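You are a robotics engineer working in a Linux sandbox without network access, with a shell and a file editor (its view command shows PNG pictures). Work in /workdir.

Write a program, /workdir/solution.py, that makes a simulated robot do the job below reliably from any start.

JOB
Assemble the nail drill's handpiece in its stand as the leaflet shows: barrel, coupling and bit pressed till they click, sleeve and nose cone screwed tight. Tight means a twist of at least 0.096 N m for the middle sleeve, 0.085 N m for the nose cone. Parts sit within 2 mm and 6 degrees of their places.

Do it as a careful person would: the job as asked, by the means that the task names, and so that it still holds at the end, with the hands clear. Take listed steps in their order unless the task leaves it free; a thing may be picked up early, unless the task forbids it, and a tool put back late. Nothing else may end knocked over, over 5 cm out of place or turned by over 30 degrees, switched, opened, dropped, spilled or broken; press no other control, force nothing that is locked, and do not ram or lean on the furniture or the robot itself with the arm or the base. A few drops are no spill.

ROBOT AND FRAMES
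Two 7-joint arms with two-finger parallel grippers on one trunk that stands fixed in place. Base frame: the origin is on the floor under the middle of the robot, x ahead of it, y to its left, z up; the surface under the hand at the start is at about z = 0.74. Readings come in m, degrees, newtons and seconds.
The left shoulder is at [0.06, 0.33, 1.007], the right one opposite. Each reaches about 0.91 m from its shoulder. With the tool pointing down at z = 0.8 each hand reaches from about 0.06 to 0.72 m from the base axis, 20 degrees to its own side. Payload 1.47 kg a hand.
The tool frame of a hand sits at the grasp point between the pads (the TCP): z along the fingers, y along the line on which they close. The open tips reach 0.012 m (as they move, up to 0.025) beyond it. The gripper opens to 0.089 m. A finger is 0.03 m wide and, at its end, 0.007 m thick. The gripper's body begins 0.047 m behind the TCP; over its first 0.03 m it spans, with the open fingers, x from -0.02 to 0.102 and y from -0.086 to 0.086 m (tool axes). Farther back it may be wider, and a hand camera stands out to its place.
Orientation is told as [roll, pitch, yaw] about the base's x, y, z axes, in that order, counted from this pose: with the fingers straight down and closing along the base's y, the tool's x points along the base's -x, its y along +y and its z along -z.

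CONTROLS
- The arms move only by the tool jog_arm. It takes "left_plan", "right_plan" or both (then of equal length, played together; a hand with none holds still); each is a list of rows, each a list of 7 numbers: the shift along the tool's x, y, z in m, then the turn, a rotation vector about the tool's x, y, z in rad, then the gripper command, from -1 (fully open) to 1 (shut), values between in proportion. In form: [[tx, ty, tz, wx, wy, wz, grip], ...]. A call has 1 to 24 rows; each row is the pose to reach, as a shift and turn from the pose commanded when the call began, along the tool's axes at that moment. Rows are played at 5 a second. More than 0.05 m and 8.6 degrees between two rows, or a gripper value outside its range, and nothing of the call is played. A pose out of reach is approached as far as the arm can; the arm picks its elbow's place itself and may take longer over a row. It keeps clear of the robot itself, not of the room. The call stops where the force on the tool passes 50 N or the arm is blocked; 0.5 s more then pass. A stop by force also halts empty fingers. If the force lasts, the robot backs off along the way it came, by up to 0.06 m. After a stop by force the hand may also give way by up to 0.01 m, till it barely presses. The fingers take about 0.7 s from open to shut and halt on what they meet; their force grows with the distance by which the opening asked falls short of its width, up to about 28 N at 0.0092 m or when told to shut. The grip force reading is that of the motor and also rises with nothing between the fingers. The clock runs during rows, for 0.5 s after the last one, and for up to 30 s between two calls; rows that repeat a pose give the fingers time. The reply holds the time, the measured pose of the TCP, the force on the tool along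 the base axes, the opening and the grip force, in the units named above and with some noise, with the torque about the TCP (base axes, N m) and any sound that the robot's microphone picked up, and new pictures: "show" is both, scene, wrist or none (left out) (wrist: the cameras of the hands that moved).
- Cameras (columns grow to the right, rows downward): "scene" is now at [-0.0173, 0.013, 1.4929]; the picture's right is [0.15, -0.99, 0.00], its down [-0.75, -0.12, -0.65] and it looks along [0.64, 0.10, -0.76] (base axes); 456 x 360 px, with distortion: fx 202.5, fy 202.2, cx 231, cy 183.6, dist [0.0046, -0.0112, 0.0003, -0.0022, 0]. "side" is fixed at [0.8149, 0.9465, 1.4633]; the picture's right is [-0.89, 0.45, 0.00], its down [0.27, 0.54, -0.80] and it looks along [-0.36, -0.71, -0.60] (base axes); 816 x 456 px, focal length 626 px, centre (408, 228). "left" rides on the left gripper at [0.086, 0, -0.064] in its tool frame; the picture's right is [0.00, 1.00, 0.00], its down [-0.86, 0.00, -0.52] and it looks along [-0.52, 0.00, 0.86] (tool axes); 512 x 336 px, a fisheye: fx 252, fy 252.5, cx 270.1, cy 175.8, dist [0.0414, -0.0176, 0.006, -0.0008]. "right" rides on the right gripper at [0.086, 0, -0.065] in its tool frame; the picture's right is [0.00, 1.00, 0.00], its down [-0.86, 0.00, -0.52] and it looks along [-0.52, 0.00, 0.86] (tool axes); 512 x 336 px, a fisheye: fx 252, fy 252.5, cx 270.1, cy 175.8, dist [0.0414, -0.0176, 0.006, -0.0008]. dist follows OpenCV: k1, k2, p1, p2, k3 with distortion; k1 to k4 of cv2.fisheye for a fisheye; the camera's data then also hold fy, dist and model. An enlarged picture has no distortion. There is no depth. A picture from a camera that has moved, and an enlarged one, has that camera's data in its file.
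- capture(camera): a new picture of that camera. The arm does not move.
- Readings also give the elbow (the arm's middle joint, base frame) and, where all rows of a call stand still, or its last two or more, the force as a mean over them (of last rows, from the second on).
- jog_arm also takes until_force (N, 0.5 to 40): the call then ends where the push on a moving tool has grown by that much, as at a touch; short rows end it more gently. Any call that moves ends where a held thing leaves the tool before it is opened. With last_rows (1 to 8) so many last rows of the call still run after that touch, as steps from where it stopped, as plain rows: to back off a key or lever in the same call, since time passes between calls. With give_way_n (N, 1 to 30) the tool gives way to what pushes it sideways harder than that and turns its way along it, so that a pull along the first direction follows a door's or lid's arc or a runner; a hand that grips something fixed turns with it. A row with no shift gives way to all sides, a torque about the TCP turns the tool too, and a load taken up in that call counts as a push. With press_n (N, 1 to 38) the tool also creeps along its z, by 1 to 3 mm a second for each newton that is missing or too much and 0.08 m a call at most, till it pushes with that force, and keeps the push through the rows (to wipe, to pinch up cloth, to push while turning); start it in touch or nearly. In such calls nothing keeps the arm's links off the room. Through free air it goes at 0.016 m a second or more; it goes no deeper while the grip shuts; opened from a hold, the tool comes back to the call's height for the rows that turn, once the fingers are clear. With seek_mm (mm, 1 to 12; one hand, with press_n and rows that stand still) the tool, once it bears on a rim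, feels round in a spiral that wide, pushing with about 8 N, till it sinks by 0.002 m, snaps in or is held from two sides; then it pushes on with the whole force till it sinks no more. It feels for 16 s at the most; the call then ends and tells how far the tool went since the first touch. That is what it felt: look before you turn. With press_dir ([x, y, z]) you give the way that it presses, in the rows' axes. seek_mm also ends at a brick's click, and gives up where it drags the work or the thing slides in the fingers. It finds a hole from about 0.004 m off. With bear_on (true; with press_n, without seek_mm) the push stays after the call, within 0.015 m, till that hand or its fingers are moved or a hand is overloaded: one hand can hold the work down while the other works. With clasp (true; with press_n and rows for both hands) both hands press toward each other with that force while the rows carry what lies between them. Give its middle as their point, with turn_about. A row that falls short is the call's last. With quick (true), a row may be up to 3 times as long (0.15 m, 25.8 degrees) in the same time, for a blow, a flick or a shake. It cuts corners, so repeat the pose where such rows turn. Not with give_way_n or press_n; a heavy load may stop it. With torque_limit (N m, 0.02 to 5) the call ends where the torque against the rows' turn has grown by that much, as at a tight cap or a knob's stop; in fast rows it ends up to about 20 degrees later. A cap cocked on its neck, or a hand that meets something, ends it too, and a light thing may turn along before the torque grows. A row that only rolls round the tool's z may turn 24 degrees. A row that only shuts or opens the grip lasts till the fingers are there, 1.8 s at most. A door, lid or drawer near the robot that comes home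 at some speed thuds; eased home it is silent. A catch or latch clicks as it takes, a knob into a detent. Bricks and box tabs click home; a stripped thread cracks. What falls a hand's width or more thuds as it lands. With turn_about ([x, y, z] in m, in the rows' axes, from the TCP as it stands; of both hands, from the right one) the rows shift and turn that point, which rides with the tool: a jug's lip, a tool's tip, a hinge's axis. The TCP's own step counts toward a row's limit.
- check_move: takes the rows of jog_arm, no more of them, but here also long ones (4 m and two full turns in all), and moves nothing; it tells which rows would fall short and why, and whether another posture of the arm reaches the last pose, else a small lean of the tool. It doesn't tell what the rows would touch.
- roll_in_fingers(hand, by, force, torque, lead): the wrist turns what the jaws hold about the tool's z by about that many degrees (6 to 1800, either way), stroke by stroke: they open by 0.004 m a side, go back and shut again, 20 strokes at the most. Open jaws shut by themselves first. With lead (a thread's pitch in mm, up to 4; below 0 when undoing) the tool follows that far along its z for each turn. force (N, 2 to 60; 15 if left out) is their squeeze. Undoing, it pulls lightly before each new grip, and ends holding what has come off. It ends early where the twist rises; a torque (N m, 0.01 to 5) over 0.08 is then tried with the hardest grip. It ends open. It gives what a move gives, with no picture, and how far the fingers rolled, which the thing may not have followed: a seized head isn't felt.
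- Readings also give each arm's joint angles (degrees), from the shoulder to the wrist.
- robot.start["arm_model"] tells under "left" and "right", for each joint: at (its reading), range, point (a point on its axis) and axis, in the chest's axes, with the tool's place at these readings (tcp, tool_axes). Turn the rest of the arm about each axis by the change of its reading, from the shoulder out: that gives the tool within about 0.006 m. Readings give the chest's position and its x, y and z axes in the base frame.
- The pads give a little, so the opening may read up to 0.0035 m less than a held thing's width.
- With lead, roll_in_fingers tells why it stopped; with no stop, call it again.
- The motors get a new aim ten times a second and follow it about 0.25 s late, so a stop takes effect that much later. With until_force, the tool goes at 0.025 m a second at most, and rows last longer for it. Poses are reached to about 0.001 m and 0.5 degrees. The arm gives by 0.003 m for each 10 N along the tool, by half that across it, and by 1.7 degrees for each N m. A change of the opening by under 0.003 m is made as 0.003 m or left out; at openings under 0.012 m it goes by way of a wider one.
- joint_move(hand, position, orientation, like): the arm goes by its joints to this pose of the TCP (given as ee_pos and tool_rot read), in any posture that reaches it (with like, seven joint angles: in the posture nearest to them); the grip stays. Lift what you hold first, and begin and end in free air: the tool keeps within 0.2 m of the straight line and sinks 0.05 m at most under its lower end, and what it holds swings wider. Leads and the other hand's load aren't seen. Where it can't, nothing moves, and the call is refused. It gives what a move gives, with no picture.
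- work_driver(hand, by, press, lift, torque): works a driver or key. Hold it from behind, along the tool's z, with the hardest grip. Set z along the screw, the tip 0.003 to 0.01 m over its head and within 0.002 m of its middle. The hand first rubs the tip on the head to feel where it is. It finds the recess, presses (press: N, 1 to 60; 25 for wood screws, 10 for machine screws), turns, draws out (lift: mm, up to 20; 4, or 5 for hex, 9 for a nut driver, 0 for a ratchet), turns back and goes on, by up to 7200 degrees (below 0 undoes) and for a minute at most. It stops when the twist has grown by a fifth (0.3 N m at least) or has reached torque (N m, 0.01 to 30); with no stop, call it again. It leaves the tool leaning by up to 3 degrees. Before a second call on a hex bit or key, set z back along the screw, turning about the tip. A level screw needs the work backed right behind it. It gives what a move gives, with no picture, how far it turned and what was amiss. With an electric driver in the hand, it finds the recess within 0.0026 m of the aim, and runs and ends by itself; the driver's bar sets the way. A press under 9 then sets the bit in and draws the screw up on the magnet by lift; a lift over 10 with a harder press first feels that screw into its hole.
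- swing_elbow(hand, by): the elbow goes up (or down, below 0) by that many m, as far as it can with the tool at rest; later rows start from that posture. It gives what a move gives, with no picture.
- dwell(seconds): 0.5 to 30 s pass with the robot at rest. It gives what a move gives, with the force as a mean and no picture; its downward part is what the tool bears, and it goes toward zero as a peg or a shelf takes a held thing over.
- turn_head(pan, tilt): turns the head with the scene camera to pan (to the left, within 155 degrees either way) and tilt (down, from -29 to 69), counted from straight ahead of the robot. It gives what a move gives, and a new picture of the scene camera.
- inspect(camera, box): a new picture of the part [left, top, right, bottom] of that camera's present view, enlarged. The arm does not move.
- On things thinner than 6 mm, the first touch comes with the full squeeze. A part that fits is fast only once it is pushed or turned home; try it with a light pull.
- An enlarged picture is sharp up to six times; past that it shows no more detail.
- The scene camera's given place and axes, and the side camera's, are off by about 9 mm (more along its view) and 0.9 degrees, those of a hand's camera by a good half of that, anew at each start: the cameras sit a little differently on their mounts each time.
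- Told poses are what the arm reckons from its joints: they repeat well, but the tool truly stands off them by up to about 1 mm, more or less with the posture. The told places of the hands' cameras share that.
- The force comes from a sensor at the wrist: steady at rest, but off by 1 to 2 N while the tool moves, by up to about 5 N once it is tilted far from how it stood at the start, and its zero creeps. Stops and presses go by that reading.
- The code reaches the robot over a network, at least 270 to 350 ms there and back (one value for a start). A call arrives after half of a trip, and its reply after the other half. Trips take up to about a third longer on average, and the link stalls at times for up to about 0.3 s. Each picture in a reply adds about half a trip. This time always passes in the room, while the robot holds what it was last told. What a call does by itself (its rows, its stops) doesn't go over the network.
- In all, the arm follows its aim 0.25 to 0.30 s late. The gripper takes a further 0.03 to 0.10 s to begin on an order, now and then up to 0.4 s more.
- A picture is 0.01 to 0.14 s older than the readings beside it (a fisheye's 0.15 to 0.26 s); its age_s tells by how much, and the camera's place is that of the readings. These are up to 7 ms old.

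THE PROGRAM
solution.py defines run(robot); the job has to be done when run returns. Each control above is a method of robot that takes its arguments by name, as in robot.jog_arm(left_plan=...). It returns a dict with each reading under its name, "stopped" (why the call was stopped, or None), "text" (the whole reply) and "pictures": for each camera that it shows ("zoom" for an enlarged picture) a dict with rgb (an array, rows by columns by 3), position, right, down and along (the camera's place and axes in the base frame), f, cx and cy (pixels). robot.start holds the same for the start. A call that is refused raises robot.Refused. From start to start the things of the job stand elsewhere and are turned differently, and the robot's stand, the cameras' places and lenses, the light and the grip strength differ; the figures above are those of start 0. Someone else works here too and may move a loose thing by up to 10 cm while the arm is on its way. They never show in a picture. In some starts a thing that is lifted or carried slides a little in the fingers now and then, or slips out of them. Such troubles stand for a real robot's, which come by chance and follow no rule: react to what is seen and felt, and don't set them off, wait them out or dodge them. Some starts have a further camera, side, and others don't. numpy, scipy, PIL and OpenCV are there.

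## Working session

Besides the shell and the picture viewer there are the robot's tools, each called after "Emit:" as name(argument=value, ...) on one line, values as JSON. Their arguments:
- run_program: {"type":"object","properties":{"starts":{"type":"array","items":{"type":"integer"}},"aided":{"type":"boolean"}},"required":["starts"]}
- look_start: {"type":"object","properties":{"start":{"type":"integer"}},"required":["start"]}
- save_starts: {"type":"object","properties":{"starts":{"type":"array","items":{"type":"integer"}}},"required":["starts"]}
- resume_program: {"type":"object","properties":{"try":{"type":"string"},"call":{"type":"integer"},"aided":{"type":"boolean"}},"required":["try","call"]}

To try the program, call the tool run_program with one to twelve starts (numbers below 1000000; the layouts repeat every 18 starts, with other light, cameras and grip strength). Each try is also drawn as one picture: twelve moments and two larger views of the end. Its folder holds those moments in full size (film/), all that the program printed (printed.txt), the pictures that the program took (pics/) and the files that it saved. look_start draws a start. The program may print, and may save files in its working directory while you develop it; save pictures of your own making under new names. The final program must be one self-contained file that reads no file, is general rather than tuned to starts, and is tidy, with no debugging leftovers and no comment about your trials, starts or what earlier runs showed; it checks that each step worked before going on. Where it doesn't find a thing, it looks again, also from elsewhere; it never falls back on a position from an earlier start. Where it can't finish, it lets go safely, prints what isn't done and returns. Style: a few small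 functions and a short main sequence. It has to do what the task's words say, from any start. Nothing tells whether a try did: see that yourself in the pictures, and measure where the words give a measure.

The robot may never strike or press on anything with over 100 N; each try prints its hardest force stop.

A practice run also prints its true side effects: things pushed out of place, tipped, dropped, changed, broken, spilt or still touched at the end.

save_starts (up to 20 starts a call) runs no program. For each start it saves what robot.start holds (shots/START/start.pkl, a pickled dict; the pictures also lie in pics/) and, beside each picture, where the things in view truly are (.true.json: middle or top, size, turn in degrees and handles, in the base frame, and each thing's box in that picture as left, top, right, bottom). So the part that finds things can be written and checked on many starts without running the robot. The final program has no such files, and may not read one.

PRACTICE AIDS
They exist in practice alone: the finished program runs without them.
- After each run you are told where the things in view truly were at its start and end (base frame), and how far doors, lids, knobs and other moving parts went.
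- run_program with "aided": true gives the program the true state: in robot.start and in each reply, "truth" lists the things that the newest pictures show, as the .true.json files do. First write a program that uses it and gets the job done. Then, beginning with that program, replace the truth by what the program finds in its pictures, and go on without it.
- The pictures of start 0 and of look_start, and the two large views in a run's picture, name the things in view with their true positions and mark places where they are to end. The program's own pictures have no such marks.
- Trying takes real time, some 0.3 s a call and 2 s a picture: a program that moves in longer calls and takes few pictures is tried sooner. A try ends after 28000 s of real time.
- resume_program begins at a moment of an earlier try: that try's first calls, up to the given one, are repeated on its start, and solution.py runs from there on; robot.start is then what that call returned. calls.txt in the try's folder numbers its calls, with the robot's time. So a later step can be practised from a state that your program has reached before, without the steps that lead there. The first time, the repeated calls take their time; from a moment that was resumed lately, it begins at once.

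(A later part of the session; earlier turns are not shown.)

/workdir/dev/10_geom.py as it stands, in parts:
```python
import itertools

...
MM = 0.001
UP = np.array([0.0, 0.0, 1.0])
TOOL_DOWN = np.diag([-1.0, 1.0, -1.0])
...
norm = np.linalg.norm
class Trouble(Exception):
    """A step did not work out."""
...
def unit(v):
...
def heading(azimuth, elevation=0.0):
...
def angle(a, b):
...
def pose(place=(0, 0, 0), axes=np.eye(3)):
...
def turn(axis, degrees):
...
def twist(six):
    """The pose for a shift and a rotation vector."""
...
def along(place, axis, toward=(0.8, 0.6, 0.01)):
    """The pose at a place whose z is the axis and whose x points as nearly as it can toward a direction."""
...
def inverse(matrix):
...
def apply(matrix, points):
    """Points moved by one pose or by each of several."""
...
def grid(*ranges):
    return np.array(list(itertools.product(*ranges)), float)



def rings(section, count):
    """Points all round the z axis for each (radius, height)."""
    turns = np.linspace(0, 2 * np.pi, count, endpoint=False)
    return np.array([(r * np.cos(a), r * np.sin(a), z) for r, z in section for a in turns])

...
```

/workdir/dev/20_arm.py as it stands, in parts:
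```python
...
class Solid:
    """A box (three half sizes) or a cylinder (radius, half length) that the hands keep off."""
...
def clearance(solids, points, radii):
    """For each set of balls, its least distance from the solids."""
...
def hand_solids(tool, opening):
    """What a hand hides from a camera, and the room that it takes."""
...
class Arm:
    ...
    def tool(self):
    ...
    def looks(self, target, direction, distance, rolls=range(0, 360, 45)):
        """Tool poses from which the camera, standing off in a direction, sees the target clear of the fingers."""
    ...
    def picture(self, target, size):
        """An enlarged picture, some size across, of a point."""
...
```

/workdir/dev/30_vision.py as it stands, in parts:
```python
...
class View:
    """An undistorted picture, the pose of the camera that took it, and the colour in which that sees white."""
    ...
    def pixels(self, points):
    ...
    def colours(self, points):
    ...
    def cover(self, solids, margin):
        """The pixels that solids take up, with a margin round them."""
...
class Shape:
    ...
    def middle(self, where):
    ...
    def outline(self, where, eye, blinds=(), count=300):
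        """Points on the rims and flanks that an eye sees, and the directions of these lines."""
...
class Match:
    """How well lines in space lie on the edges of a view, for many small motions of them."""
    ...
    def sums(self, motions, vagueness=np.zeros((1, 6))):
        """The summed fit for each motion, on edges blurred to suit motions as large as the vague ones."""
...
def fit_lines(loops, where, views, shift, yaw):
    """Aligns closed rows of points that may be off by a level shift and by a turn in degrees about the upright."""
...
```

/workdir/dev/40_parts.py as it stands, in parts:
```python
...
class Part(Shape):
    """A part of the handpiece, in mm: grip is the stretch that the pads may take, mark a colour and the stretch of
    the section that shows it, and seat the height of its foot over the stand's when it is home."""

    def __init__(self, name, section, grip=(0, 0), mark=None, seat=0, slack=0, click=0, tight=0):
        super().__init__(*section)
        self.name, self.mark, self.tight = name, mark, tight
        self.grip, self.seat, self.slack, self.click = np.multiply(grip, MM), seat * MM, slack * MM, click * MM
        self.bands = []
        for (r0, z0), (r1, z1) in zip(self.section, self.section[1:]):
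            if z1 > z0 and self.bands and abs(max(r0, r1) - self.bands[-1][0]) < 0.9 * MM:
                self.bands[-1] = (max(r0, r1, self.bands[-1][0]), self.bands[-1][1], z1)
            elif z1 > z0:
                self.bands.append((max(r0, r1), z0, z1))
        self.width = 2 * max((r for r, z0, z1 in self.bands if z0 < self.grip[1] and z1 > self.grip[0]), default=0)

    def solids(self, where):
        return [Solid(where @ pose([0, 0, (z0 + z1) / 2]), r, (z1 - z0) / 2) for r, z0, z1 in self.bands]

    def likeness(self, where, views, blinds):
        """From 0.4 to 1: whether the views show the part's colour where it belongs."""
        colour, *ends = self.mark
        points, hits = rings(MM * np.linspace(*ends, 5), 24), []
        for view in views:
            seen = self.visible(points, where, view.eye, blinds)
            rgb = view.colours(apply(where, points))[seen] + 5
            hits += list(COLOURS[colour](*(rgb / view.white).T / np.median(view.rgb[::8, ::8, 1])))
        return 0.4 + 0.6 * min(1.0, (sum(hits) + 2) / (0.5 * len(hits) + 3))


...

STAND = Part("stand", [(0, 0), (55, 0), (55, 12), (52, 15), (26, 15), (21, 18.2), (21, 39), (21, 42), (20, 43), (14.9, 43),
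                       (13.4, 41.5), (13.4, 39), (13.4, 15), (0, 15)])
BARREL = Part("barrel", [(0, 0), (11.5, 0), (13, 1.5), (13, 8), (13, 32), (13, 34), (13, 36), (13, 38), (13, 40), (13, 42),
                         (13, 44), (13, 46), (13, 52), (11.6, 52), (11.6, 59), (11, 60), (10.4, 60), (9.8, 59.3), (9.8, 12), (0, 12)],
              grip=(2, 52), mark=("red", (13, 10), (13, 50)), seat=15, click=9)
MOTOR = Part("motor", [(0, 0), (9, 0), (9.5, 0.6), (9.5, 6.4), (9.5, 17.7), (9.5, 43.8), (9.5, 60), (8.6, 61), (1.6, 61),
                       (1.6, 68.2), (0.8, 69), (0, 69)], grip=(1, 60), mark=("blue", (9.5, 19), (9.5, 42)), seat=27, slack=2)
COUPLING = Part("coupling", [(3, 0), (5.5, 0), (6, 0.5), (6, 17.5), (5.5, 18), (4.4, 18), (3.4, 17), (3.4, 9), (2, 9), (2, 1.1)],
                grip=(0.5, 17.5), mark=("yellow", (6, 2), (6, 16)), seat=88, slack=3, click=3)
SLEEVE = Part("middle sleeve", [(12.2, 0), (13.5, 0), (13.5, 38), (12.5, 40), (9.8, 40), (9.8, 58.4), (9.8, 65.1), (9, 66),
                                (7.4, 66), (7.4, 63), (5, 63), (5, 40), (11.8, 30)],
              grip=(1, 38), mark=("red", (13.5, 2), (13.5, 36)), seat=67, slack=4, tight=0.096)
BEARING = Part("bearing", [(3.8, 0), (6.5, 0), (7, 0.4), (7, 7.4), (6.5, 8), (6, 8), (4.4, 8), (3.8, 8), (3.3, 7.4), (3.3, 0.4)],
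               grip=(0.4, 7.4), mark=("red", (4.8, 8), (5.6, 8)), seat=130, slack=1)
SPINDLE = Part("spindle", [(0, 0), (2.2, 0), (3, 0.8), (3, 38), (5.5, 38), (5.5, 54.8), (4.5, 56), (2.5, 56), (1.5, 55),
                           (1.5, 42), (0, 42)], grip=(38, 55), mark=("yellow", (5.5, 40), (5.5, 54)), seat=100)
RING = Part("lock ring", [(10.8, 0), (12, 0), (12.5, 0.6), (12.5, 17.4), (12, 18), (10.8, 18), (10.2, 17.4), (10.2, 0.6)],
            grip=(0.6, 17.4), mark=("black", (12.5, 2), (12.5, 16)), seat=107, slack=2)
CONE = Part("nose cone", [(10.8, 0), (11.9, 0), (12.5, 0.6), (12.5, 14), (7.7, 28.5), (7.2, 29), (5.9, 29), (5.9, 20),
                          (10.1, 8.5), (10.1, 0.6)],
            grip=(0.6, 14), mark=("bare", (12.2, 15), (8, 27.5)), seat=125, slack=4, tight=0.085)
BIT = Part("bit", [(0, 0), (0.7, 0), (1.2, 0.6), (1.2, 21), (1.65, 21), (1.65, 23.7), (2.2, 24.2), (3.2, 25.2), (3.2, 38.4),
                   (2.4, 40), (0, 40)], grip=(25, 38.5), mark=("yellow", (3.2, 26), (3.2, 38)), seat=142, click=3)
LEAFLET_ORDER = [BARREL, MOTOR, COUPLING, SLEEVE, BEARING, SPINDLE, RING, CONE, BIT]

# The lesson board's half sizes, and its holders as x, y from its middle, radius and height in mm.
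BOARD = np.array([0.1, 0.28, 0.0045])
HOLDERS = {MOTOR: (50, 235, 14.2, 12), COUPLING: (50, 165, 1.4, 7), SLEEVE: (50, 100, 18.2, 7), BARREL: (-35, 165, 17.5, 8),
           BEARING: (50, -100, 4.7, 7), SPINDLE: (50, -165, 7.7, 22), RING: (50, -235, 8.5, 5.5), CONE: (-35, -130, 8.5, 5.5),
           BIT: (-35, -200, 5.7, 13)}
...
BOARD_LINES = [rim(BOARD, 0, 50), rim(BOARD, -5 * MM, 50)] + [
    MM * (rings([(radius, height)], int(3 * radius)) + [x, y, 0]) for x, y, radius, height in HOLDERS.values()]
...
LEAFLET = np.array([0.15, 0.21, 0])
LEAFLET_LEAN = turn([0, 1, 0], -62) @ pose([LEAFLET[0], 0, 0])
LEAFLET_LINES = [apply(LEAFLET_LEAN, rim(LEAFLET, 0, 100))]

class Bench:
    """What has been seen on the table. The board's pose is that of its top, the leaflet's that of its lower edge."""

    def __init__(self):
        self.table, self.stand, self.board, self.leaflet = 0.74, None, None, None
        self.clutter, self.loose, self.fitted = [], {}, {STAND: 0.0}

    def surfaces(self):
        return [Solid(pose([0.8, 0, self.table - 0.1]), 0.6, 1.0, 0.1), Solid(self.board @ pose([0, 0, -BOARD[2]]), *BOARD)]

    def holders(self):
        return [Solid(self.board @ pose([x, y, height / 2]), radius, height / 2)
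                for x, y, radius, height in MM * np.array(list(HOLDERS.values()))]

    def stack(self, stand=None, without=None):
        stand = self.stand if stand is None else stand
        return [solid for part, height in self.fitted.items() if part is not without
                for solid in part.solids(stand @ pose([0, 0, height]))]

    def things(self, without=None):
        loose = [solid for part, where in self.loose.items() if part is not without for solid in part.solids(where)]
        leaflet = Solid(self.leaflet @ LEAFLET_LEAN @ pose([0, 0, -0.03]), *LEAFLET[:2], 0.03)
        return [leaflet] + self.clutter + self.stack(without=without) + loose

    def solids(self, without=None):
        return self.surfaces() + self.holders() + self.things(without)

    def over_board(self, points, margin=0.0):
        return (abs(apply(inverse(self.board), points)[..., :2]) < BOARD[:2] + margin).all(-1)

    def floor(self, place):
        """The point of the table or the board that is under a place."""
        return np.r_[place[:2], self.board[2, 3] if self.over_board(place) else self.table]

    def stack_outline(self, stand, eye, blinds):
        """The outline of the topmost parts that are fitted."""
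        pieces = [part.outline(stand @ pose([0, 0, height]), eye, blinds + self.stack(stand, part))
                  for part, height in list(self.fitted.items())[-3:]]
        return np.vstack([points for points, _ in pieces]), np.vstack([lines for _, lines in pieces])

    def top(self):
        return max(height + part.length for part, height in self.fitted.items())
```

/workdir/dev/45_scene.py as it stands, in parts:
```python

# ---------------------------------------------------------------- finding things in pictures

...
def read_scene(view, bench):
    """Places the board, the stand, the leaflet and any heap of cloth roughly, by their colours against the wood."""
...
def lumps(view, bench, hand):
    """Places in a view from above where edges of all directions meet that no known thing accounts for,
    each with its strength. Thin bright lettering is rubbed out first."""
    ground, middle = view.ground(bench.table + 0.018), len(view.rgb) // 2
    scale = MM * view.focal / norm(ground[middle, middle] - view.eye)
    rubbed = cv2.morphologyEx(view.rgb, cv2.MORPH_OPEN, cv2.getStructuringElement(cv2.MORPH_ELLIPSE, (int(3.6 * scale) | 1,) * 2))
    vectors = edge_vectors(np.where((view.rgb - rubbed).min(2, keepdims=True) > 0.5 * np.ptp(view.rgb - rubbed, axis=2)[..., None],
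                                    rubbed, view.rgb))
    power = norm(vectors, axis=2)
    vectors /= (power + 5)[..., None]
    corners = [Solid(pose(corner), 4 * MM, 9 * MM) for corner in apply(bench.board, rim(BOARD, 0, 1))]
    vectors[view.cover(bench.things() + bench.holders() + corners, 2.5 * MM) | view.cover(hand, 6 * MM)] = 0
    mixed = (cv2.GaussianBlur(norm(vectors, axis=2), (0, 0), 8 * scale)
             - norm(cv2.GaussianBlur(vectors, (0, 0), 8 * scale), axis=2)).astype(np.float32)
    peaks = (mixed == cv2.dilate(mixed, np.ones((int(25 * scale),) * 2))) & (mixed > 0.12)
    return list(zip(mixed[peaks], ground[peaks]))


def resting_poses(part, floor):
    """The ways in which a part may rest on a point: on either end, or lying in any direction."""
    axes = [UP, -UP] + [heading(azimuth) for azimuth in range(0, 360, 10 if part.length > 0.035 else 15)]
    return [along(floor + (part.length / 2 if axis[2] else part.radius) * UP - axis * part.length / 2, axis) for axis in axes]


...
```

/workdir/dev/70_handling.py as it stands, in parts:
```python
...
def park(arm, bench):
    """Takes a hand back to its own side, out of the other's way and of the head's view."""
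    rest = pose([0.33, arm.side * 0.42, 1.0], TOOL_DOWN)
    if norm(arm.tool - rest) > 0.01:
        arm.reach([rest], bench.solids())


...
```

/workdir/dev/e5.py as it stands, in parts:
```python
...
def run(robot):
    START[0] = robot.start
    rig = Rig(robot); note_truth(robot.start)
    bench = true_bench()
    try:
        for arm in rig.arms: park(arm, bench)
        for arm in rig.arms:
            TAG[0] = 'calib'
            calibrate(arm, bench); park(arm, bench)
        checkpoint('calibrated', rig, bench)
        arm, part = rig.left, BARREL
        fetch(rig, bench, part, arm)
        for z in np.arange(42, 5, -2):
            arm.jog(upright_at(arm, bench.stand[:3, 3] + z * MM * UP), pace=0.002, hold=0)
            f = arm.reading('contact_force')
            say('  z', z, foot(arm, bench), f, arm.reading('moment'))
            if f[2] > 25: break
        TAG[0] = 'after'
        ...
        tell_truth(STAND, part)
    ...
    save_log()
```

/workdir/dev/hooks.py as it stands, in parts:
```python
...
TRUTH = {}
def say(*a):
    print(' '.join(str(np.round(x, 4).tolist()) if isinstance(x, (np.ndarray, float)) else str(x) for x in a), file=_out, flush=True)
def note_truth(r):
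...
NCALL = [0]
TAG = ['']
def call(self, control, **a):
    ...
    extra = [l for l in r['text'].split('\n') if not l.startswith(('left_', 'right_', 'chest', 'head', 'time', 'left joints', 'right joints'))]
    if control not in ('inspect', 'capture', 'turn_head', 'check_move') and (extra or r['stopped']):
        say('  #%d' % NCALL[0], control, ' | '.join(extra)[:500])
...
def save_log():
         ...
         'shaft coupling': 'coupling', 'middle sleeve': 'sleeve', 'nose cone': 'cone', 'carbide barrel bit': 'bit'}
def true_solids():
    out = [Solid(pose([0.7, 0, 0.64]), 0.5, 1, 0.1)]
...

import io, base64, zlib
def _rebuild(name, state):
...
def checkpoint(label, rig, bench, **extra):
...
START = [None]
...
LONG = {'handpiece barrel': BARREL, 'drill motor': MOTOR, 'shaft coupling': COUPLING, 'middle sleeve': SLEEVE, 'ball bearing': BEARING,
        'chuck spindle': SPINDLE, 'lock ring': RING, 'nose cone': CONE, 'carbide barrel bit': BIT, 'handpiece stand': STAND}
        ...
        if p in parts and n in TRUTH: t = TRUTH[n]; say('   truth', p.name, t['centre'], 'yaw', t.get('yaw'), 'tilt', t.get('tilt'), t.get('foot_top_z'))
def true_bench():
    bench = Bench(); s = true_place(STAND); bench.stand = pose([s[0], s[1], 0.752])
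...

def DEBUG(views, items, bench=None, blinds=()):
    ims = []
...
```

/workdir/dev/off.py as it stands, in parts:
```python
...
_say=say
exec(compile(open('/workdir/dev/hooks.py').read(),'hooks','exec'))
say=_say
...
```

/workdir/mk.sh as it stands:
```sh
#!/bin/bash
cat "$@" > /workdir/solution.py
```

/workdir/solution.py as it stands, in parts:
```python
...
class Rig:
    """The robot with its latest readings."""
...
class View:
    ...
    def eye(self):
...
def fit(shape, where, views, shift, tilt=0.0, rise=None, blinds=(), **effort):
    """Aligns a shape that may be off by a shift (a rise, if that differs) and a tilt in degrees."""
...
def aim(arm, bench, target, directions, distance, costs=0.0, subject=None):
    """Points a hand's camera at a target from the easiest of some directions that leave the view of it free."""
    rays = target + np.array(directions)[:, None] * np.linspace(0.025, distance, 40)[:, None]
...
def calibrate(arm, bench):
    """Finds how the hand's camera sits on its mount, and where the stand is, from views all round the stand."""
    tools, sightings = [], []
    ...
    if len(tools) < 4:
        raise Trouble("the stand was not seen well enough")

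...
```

```bash
cd /workdir && mkdir -p old && cp -r dev old/dev_0720 && python3 - <<'E'
import re
p='dev/40_parts.py'; s=open(p).read()
a=s.index('class Bench:')
s=s[:a]+'''class Bench:
    """What has been seen on the table. The board's pose is that of its top, the leaflet's that of its lower edge.
    Loose parts have a pose, fitted ones a height over the stand's foot, and lost ones the place where they last were."""

    def __init__(self):
        self.table, self.stand, self.board, self.leaflet = 0.74, None, None, None
        self.clutter, self.loose, self.fitted, self.lost = [], {}, {STAND: 0.0}, {}

    def layer(self, height):
        return Solid(pose([0.8, 0, self.table + height - 0.1]), 0.6, 1.0, 0.1)

    def surfaces(self):
        return [self.layer(0), Solid(self.board @ pose([0, 0, -BOARD[2]]), *BOARD)]

    def holder(self, part):
        return apply(self.board, MM * np.r_[HOLDERS[part][:2], 0])

    def holders(self):
        return [Solid(pose(self.holder(part) + height * MM / 2 * UP), radius * MM, height * MM / 2)
                for part, (_, _, radius, height) in HOLDERS.items()]

    def on_axis(self, height):
        return self.stand[:3, 3] + height * UP

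    def stack(self, without=None):
        return [solid for part, height in self.fitted.items() if part is not without
                for solid in part.solids(pose(self.on_axis(height)))]

    def things(self, without=None):
        loose = [solid for part, where in self.loose.items() if part is not without for solid in part.solids(where)]
        leaflet = Solid(self.leaflet @ LEAFLET_LEAN @ pose([0, 0, -0.03]), *LEAFLET[:2], 0.03)
        return [leaflet] + self.holders() + self.clutter + self.stack(without) + loose

    def solids(self, without=None):
        return [self.layer(0.15)] if self.board is None else self.surfaces() + self.things(without)

    def floor(self, place):
        """The point of the table or the board that is under a place."""
        over_board = (abs(apply(inverse(self.board), place)[:2]) < BOARD[:2]).all()
        return np.r_[place[:2], self.board[2, 3] if over_board else self.table]

    def top(self):
        return max(height + part.length for part, height in self.fitted.items())

    def lose(self, part, place):
        self.loose.pop(part, None)
        self.fitted.pop(part, None)
        self.lost[part] = self.floor(place) + 0.015 * UP
'''
s=s.replace('''    """A part of the handpiece, in mm: grip is the stretch that the pads may take, mark a colour and the stretch of
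    the section that shows it, and seat the height of its foot over the stand's when it is home."""

    def __init__(self, name, section, grip=(0, 0), mark=None, seat=0, slack=0, click=0, tight=0):
        super().__init__(*section)
        self.name, self.mark, self.tight = name, mark, tight
        self.grip, self.seat, self.slack, self.click = np.multiply(grip, MM), seat * MM, slack * MM, click * MM
''','''    """A part of the handpiece, in mm: grip is the stretch that the pads may take, and mark a colour with the stretch
    of the section that shows it. Its foot is in its host once it is lower than entry, and home at seat, both counted
    from the stand's foot; the fingers may leave it the slack above that. Tight is the twist that its thread needs."""

    def __init__(self, name, section, grip=(0, 0), mark=None, host=None, entry=0, seat=0, slack=0, clicks=False, tight=0):
        super().__init__(*section)
        self.name, self.mark, self.host, self.clicks, self.tight = name, mark, host, clicks, tight
        self.grip, self.entry, self.seat, self.slack = np.multiply(grip, MM), entry * MM, seat * MM, slack * MM
''')
a=s.index('STAND = Part('); b=s.index('LEAFLET_ORDER =')
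s=s[:a]+'''STAND = Part("stand", [(0, 0), (55, 0), (55, 12), (52, 15), (26, 15), (21, 18.2), (21, 39), (21, 42), (20, 43), (14.9, 43),
                       (13.4, 41.5), (13.4, 39), (13.4, 15), (0, 15)])
BARREL = Part("barrel", [(0, 0), (11.5, 0), (13, 1.5), (13, 8), (13, 32), (13, 34), (13, 36), (13, 38), (13, 40), (13, 42),
                         (13, 44), (13, 46), (13, 52), (11.6, 52), (11.6, 59), (11, 60), (10.4, 60), (9.8, 59.3), (9.8, 12), (0, 12)],
              grip=(2, 52), mark=("red", (13, 10), (13, 50)), host=STAND, entry=37, seat=15, slack=3, clicks=True)
MOTOR = Part("motor", [(0, 0), (9, 0), (9.5, 0.6), (9.5, 6.4), (9.5, 17.7), (9.5, 43.8), (9.5, 60), (8.6, 61), (1.6, 61),
                       (1.6, 68.2), (0.8, 69), (0, 69)],
             grip=(1, 60), mark=("blue", (9.5, 19), (9.5, 42)), host=BARREL, entry=55, seat=27, slack=2)
COUPLING = Part("coupling", [(3, 0), (5.5, 0), (6, 0.5), (6, 17.5), (5.5, 18), (4.4, 18), (3.4, 17), (3.4, 9), (2, 9), (2, 1.1)],
                grip=(0.5, 17.5), mark=("yellow", (6, 2), (6, 16)), host=MOTOR, entry=93, seat=88, slack=2, clicks=True)
SLEEVE = Part("middle sleeve", [(12.2, 0), (13.5, 0), (13.5, 38), (12.5, 40), (9.8, 40), (9.8, 58.4), (9.8, 65.1), (9, 66),
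                                (7.4, 66), (7.4, 63), (5, 63), (5, 40), (11.8, 30)],
              grip=(1, 38), mark=("red", (13.5, 2), (13.5, 36)), host=BARREL, entry=73.2, seat=67, slack=4, tight=0.096)
BEARING = Part("bearing", [(3.8, 0), (6.5, 0), (7, 0.4), (7, 7.4), (6.5, 8), (6, 8), (4.4, 8), (3.8, 8), (3.3, 7.4), (3.3, 0.4)],
               grip=(0.4, 7.4), mark=("red", (4.8, 8), (5.6, 8)), host=SLEEVE, entry=131.7, seat=130, slack=1)
SPINDLE = Part("spindle", [(0, 0), (2.2, 0), (3, 0.8), (3, 38), (5.5, 38), (5.5, 54.8), (4.5, 56), (2.5, 56), (1.5, 55),
                           (1.5, 42), (0, 42)],
               grip=(38, 55), mark=("yellow", (5.5, 40), (5.5, 54)), host=SLEEVE, entry=104, seat=100)
RING = Part("lock ring", [(10.8, 0), (12, 0), (12.5, 0.6), (12.5, 17.4), (12, 18), (10.8, 18), (10.2, 17.4), (10.2, 0.6)],
            grip=(0.6, 17.4), mark=("black", (12.5, 2), (12.5, 16)), host=SLEEVE, entry=118, seat=107, slack=2)
CONE = Part("nose cone", [(10.8, 0), (11.9, 0), (12.5, 0.6), (12.5, 14), (7.7, 28.5), (7.2, 29), (5.9, 29), (5.9, 20),
                          (10.1, 8.5), (10.1, 0.6)],
            grip=(0.6, 14), mark=("bare", (12.2, 15), (8, 27.5)), host=SLEEVE, entry=131.2, seat=125, slack=4, tight=0.085)
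BIT = Part("bit", [(0, 0), (0.7, 0), (1.2, 0.6), (1.2, 21), (1.65, 21), (1.65, 23.7), (2.2, 24.2), (3.2, 25.2), (3.2, 38.4),
                   (2.4, 40), (0, 40)],
           grip=(25, 38.5), mark=("yellow", (3.2, 26), (3.2, 38)), host=CONE, entry=151, seat=142, clicks=True)
'''+s[b:]
open(p,'w').write(s)

p='dev/45_scene.py'; s=open(p).read()
s=s.replace("view.cover(bench.things() + bench.holders() + corners","view.cover(bench.things() + corners")
a=s.index('def resting_poses')
s=s[:a]+'''def resting(part, axis, floor):
    """A part's pose with its middle over a point of the floor and its lowest edge on that."""
    radii, heights = part.section.T
    lowest = (heights * axis[2] - radii * norm(axis[:2])).min()
    return along(floor - lowest * UP - axis * [1, 1, 0] * part.length / 2, axis)


def flipped(part, where):
    return where @ pose([0, 0, part.length]) @ turn([1, 0, 0], 180)


def judged(bench, part, where, views, *spread):
    """A part's pose fitted to the views, led by a score for its outline and its colour."""
    blinds = [solid for solid in bench.things(part) if solid.distance(part.middle(where)) < 0.06]
    where, score = fit(part, where, views, *spread, blinds, rounds=15)
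    return score * part.likeness(where, views, blinds), part, where


def weight(guess):
    """A guess's score, favouring a large part over a small one that fits a piece of it."""
    score, part, _ = guess
    return score * (part.length + 2 * part.radius) ** 0.25


def slid(view, part, where, reach):
    """The level shift of a pose, within some reach, that best suits a view, led by its score."""
    steps = np.arange(-reach, reach, 1.5 * MM)
    shifts = grid(steps, steps, *[[0]] * 4)
    match = Match(view, *part.outline(where, view.eye, count=120), part.middle(where))
    scores = match.sums(shifts, 2 * MM * np.eye(6)[:2]) / max(match.count, 30)
    return scores.max(), pose(shifts[scores.argmax(), :3]) @ where


def guesses(bench, part, view, place):
    """The likeliest poses in one view of a part near a place: standing, lying, leaning, or on its holder."""
    floor, short = bench.floor(place), part.length < 0.035
    lying = [heading(azimuth, dip) for azimuth in range(0, 360, 15 if short else 10) for dip in ((0, -17) if short else (0,))]
    leaning = [heading(azimuth, 62) for azimuth in range(0, 360, 45) if short]
    starts = []
    for axes, reach, count in (([UP, -UP], 0.03, 2), (lying, part.length / 2 + 0.015, 3), (leaning, 0.025, 1)):
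        found = [slid(view, part, resting(part, axis, floor), reach) for axis in axes]
        starts += [where for _, where in sorted(found, key=first)[-count:]]
    if norm(bench.holder(part) - floor) < 0.03:
        starts += [pose(bench.holder(part) + rise * MM * UP) for rise in (0, HOLDERS[part][3])]
    return [judged(bench, part, where, [view], 0.0015, 8, 0.002) for where in starts]


def confirmed(bench, found, views):
    """The best of the guesses, either way round and at any depth along the first view's line of sight."""
    found, tried = sorted(found, key=weight), []
    rivals = {guess[1]: guess for guess in found[:-2] if guess[1] is not found[-1][1]}
    for _, part, where in found[-2:] + sorted(rivals.values(), key=weight)[-2:]:
        sight = unit(part.middle(where) - views[0].eye)
        tried += [judged(bench, part, pose(depth * sight) @ start, views, 0.002, 5, 0.002)
                  for start in (where, flipped(part, where)) for depth in (-0.008, 0, 0.008)]
    confirmed.tried = tried
    return judged(bench, *max(tried, key=weight)[1:], views, 0.0005, 1.5, 0.0005)


def rested(bench, part, where):
    """A part's pose, raised as far as it seems to sink into the table or the board."""
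    sunk = -min(solid.distance(apply(where, rings(part.section, 30))).min() for solid in bench.surfaces())
    return pose(max(0, sunk) * UP) @ where
'''
open(p,'w').write(s)

p='dev/10_geom.py'; s=open(p).read()
s=s.replace('''    return np.array(list(itertools.product(*ranges)), float)



''','''    return np.array(list(itertools.product(*ranges)), float)


def first(items):
    return items[0]


''')
open(p,'w').write(s)
E
cat > dev/50_seeing.py <<'E'


# ---------------------------------------------------------------- looking

def park(arm, bench):
    """Takes a hand back to its own side, out of the other's way and of the head's view."""
    rest = pose([0.33, arm.side * 0.42, 1.0], TOOL_DOWN)
    if norm(arm.tool[:3, 3] - rest[:3, 3]) > 0.01:
        arm.reach([rest], bench.solids())


def aim(arm, bench, target, directions, distance, costs=0.0, subject=None, headroom=0.0):
    """Points a hand's camera at a target from the easiest of some directions that leave the view of it free."""
    rays = target + np.array(directions)[:, None] * np.linspace(0.025, distance, 40)[:, None]
    free = clearance(bench.things(subject) + arm.other.solids(), rays, 0.0)
    costs = costs + np.clip(3 - free / 0.005, 0, 9)
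    goals = np.array([arm.looks(target, direction, distance) for direction in directions])
    arm.reach(goals.reshape(-1, 4, 4), bench.solids() + [bench.layer(headroom)], np.repeat(costs, goals.shape[1]), room=0.015)


def look(arm, bench, target, directions, distance, size, costs=0.0, subject=None):
    """A picture of a target, taken from over the height of any part that has not been found yet."""
    park(arm.other, bench)
    aim(arm, bench, target, directions, distance, costs, subject, headroom=0.07)
    return arm.picture(target, size)


def look_down(arm, bench, target, size):
    return look(arm, bench, target, [heading(azimuth, 76) for azimuth in (180, 135, 225)], 1.15 * size, size)


def overview(rig, bench):
    """Reads the layout of the table with the head's camera."""
    for arm in rig.arms:
        park(arm, bench)
    for pan in (0, 15, -15):
        shot = rig.call("turn_head", pan=pan, tilt=48)["pictures"]["scene"]
        bounds = View(shot).pixels([(0.55, 0.6, bench.table), (0.55, -0.6, bench.table), (0.3, 0, bench.table), (1.05, 0, 1.05)])
        box = np.clip([bounds.min(0), bounds.max(0)], 0, shot["rgb"].shape[1::-1]).astype(int).ravel().tolist()
        if read_scene(View(rig.call("inspect", camera="scene", box=box)["pictures"]["zoom"]), bench):
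            return
    raise Trouble("the lesson board, the stand and the leaflet were not all seen")


def calibrate(arm, bench):
    """Finds how the hand's camera sits on its mount, and where the stand is, from views all round the stand."""
    tools, sightings, whites = [], [], []

    def misfits(guess):
        seen = np.array(tools) @ twist(guess[:6]) @ inverse(np.array(tools)) @ sightings
        return np.r_[(seen[:, :3, 3] - guess[6:]).ravel() / (0.6 * MM), seen[:, :2, 2].ravel() / 0.003,
                     guess[:3] / 0.005, guess[3:6] / 0.009]

    for azimuth, elevation, distance in ((0, 70, 0.22), (90, 45, 0.22), (20, 42, 0.2), (60, 28, 0.23), (0, 21, 0.26)):
        directions = [heading(180 - arm.side * (azimuth + off), elevation + up) for up in (0, 8) for off in (0, -12, 12)]
        view = look(arm, bench, STAND.middle(bench.stand), directions, distance, 0.16, [0, 0.5, 0.5, 2, 2, 2], STAND)
        where, score = max((fit(STAND, bench.stand, [view], shift, 0.6, blinds=bench.stack(STAND), rounds=21)
                            for shift in (0.003, 0.006, 0.012)), key=lambda result: result[1])
        say('  calib', arm.name, azimuth, elevation, where[:3, 3], score)
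        if score > 0.25:
            tools.append(arm.tool)
            sightings.append(arm.tool @ inverse(arm.mount_error) @ inverse(arm.tool) @ where)
            whites.append(np.median(view.colours(apply(where, rings([(0.035, 0.015), (0.045, 0.015)], 40))), 0))
            solution = least_squares(misfits, np.r_[np.zeros(6), where[:3, 3]], loss="soft_l1", x_scale=0.005).x
            arm.mount_error, bench.stand = twist(solution[:6]), pose(solution[6:])
    if len(tools) < 4:
        raise Trouble("the stand was not seen well enough")
    say('  calibrated', solution, abs(misfits(solution)[:3 * len(tools)] * 0.6).max())
    arm.white = np.sqrt(3) * np.median(unit(whites), 0)


def get_bearings(rig, bench):
    """Finds the stand, the board and the leaflet: roughly with the head, then closely with each hand."""
    TAG[0] = 'scene'
    overview(rig, bench)
    views = []
    for arm in rig.arms:
        TAG[0] = 'calib'
        before = bench.stand
        calibrate(arm, bench)
        error = bench.stand @ inverse(before)
        bench.table, bench.board, bench.leaflet = bench.table + error[2, 3], error @ bench.board, error @ bench.leaflet
        bench.clutter = [Solid(error @ solid.where, *solid.half) for solid in bench.clutter]
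        TAG[0] = 'board'
        views.append(look_down(arm, bench, apply(bench.board, [0.04, arm.side * 0.17, 0]), 0.3))
    bench.board = fit_lines(BOARD_LINES, bench.board, views, 0.003, 0.8)
    bench.leaflet = fit_lines(LEAFLET_LINES, bench.leaflet, views, 0.004, 1)


def nearer(rig, place):
    return rig.left if place[1] > 0 else rig.right


def examine(arm, bench, place):
    """Tells from two close views which part is at a place, if any, and notes its pose."""
    TAG[0] = 'examine'
    view = look(arm, bench, place, [heading(azimuth, 58) for azimuth in range(0, 360, 30)], 0.2, 0.14)
    found = [guess for part in LEAFLET_ORDER if part not in bench.fitted for guess in guesses(bench, part, view, place)]
    score, part, where = max(found, key=weight)
    say('  examine', arm.name, place, part.name, score)
    if score < 0.22:
        return
    sides = np.array([heading(azimuth, elevation) for azimuth in range(0, 360, 30) for elevation in (32, 44)])
    costs = 8 * (sides @ unit(view.eye - place)) ** 4 + 4 * sides[:, 2] + 3 * (1 - abs(sides @ where[:3, 2])) * (part is COUPLING)
    TAG[0] = 'second'
    second = look(arm, bench, part.middle(where), sides, 0.2, 0.1, costs, part)
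    score, part, where = confirmed(bench, found, [view, second])
    tell_found(score, part, where, confirmed.tried)
    if score > (0.4 if part in bench.loose else 0.3):
        bench.loose[part] = rested(bench, part, flipped(part, where) if part is RING and where[2, 2] < 0 else where)


def survey(rig, bench, stations, least):
    """The places, strongest first, where pictures from over some stations show something unknown."""
    for station in stations:
        arm = nearer(rig, station)
        TAG[0] = 'survey'
        with contextlib.suppress(Trouble):
            found = lumps(look_down(arm, bench, station, 0.28), bench, hand_solids(arm.tool, arm.opening))
            say('  survey', station, [round(float(s), 2) for s, _ in sorted(found, key=first, reverse=True)[:8]])
            yield from (place for strength, place in sorted(found, key=first, reverse=True) if strength > least)


def leads(rig, bench, wanted):
    """Where to look for parts: where they last were, round the board, on their holders, and all over the table."""
    last = [bench.lost[part] for part in wanted if part in bench.lost]
    close = apply(bench.board, [(x * side, y, 0) for y, side in ((-0.33, 1), (-0.11, -1), (0.11, 1), (0.33, -1)) for x in (-0.1, 0.1)])
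    wide = grid([0.36, 0.56, 0.76], np.arange(-0.6, 0.61, 0.2), [bench.table])
    if last:
        close, wide = (sorted(stations, key=lambda station: norm(station - last[0])) for stations in (close, wide))
    yield from last
    yield from survey(rig, bench, [*last, *close], 0.27)
    yield from (bench.holder(part) + 0.015 * UP for part in wanted if part not in bench.loose)
    yield from survey(rig, bench, wide, 0.2)


def search(rig, bench, wanted):
    """Looks until the wanted parts are found or no place is left to look at."""
    tried = []
    for place in leads(rig, bench, wanted):
        known = [solid for part, where in bench.loose.items() for solid in part.solids(where)]
        if clearance(known, place[None, None], 0)[0] > 0.008 and sum(norm(place - other) < 0.015 for other in tried) < 2:
            tried.append(place)
            with contextlib.suppress(Trouble):
                examine(nearer(rig, place), bench, place)
        if all(part in bench.loose for part in wanted):
            return
E
sed -i 's/^import itertools$/import contextlib\nimport itertools/' dev/10_geom.py
python3 - <<'E'
p='/workdir/dev/hooks.py'; s=open(p).read()
a=s.index('def DEBUG(')
s=s[:a]+'''def DEBUG(views, items, blinds=()):
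    ims = []
    for v in views:
        im = v.rgb.astype(np.uint8)
        for k, (p, w) in enumerate(items):
            pts = p.outline(w, v.eye, list(blinds) + [s for q, u in items if q is not p for s in q.solids(u)])[0]
            for u in v.pixels(pts) if len(pts) else []:
                if 0 <= u[0] < im.shape[1] - 1 and 0 <= u[1] < im.shape[0] - 1: im[int(round(u[1])), int(round(u[0]))] = [(0, 255, 0), (255, 255, 0)][k > 0]
        ims.append(im)
    cv2.imwrite('d_%03d_%s.jpg' % (NCALL[0], TAG[0].replace(' ', '_')), np.hstack(ims)[..., ::-1], [cv2.IMWRITE_JPEG_QUALITY, 92, cv2.IMWRITE_JPEG_SAMPLING_FACTOR, cv2.IMWRITE_JPEG_SAMPLING_FACTOR_444])

def tell_found(score, part, where, tried):
    alt = max([f[0] for f in tried if f[1] is not part] + [0]); flip = max([f[0] for f in tried if f[1] is part and f[2][:3, 2] @ where[:3, 2] < 0] + [0])
    name = {v: k for k, v in LONG.items()}[part]
    err = 'err %.1f tilt %d/%d' % (norm(part.middle(where) - TRUTH[name]['centre']) * 1e3, angle(where[:3, 2], UP), TRUTH[name]['tilt']) if name in TRUTH else ''
    say('    #%d found %s %.2f alt %.2f flip %.2f' % (NCALL[0], part.name, score, alt, flip), err, part.middle(where).round(3), where[:3, 2].round(2))
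'''
a=s.index('def true_solids'); b=s.index('import io, base64')
s=s[:a]+s[b:]
a=s.index('def true_bench'); b=s.index('def DEBUG(')
s=s[:a]+s[b:]
s=s.replace("def say(*a):\n    print(","T0 = time.time()\ndef say(*a):\n    print('%4d' % (time.time() - T0), ")
open(p,'w').write(s)
E
cat > dev/e8.py <<'E'

def run(robot):
    START[0] = robot.start
    rig, bench = Rig(robot), Bench(); note_truth(robot.start)
    try:
        get_bearings(rig, bench)
        checkpoint('bearings', rig, bench)
        search(rig, bench, LEAFLET_ORDER)
        say('missing', [p.name for p in LEAFLET_ORDER if p not in bench.loose])
        checkpoint('searched', rig, bench)
    except Exception:
        say(traceback.format_exc())
    save_log()
E
./mk.sh dev/[1-5][0-9]_*.py dev/hooks.py dev/e8.py && cd /tmp && python3 -c "
import sys; sys.path.insert(0,'/workdir'); import solution" && rm -rf /workdir/__pycache__; cat /workdir/dev/fake.py
```

```text
import json
class FakeRobot:
    def __init__(s,n): s.start=pickle.load(open(f'/workdir/shots/{n}/start.pkl','rb'))
def truth_of(n):
    T={}
    for f in glob.glob(f'/workdir/shots/{n%18}/pics/*.true.json'):
        for t in json.load(open(f))['things']: T[t['name']]=t
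    return T
def fake(n):
    rig=Rig(FakeRobot(n)); T=truth_of(n); b=Bench()
    s=T['handpiece stand']['centre']; b.stand=pose([s[0],s[1],0.752])
    c=T['chuck spindle']['centre']; b.board=pose([c[0]-0.05,c[1]+0.165,0.749]); b.leaflet=pose([c[0]-0.05+0.16,c[1]+0.165,0.74])
    return rig,b
```

```bash
cd /workdir && ls -la dev solution.py && grep -n "^def \|^class " solution.py | tr '\n' ' ' | cut -c1-3500; python3 -m py_compile solution.py && rm -rf __pycache__; ls runs | tail -3
```

```text
-rw-r--r-- 1 agent agent 55064 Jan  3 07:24 solution.py

dev:
total 148
drwxr-xr-x 2 agent agent  4096 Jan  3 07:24 .
drwxr-xr-x 8 agent agent  4096 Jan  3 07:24 ..
-rw-r--r-- 1 agent agent  2494 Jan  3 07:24 10_geom.py
-rw-r--r-- 1 agent agent 13741 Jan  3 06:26 20_arm.py
-rw-r--r-- 1 agent agent  9008 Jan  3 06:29 30_vision.py
-rw-r--r-- 1 agent agent  8227 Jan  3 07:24 40_parts.py
-rw-r--r-- 1 agent agent  7485 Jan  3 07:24 45_scene.py
-rw-r--r-- 1 agent agent  8010 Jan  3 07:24 50_seeing.py
-rw-r--r-- 1 agent agent  6490 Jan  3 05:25 60_grasp.py
-rw-r--r-- 1 agent agent  5422 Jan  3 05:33 70_handling.py
-rw-r--r-- 1 agent agent  3675 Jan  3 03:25 base.py
-rw-r--r-- 1 agent agent  1001 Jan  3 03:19 e1.py
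-rw-r--r-- 1 agent agent  1645 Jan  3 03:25 e2.py
-rw-r--r-- 1 agent agent  1533 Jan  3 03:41 e3.py
-rw-r--r-- 1 agent agent  1570 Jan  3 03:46 e4.py
-rw-r--r-- 1 agent agent  1976 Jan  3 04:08 e5.py
-rw-r--r-- 1 agent agent  1902 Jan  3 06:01 e6.py
-rw-r--r-- 1 agent agent  1675 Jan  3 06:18 e7.py
-rw-r--r-- 1 agent agent   429 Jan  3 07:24 e8.py
-rw-r--r-- 1 agent agent   565 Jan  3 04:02 fake.py
-rw-r--r-- 1 agent agent  5670 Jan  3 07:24 hooks.py
-rw-r--r-- 1 agent agent  4323 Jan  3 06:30 off.py
-rw-r--r-- 1 agent agent   524 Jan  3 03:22 sheet.py
-rw-r--r-- 1 agent agent  3130 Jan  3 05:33 x.py
16:class Trouble(Exception): 22:def unit(v): 26:def heading(azimuth, elevation=0.0): 31:def azimuth_of(v): 35:def angle(a, b): 39:def pose(place=(0, 0, 0), axes=np.eye(3)): 45:def turn(axis, degrees): 49:def twist(six): 54:def along(place, axis, toward=(0.8, 0.6, 0.01)): 60:def inverse(matrix): 64:def apply(matrix, points): 71:def grid(*ranges): 75:def first(items): 79:def rings(section, count): 85:def rim(half, margin=0.0, count=12): 92:class Solid: 108:def clearance(solids, points, radii): 116:def fingertip(opening): 121:def finger_balls(opening): 135:def hand_solids(tool, opening): 147:class Chain: 209:class Rig: 227:class Arm: 356:class View: 406:def edge_vectors(rgb): 413:def sample(image, pixels): 418:class Shape: 456:class Match: 477:def align(outline, where, middle, views, spread, rounds=12, tries=400): 496:def fit(shape, where, views, shift, tilt=0.0, rise=None, blinds=(), **effort): 503:def fit_lines(loops, where, views, shift, yaw): 512:class Part(Shape): 589:class Bench: 641:def placements(xs, ys, z, yaws=(0,)): 647:def best_placement(view, mask, inside, outside, poses): 654:def read_scene(view, bench): 682:def lumps(view, bench, hand): 700:def resting(part, axis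, floor): 707:def flipped(part, where): 711:def judged(bench, part, where, views, *spread): 718:def weight(guess): 724:def slid(view, part, where, reach): 733:def guesses(bench, part, view, place): 747:def confirmed(bench, found, views): 759:def rested(bench, part, where): 767:def park(arm, bench): 774:def aim(arm, bench, target, directions, distance, costs=0.0, subject=None, headroom=0.0): 783:def look(arm, bench, target, directions, distance, size, costs=0.0, subject=None): 790:def look_down(arm, bench, target, size): 794:def overview(rig, bench): 807:def calibrate(arm, bench): 834:def get_bearings(rig, bench): 852:def nearer(rig, place): 856:def examine(arm, bench, place): 875:def survey(rig, bench, stations, least): 886:def leads(rig, bench, wanted): 899:def search(rig, bench, wanted): 916:def say(*a): 918:def note_truth(r): 924:def call(self, control, **a): 941:def save_log(): 946:def _rebuild(name, state): 948:class _P(pickle.Pickler): 953:def checkpoint(label, rig, bench, **extra): 962:def restore(robot): 978:def _reduce_class(cls): 982:def true_place(part): 984:def tell_truth(*parts): 987:def DEBUG(views, items, blinds=()): 998:def tell_found(score, part, where, tried): 1004:def run(robot): 
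014_start22
014_start23
014_start24
```

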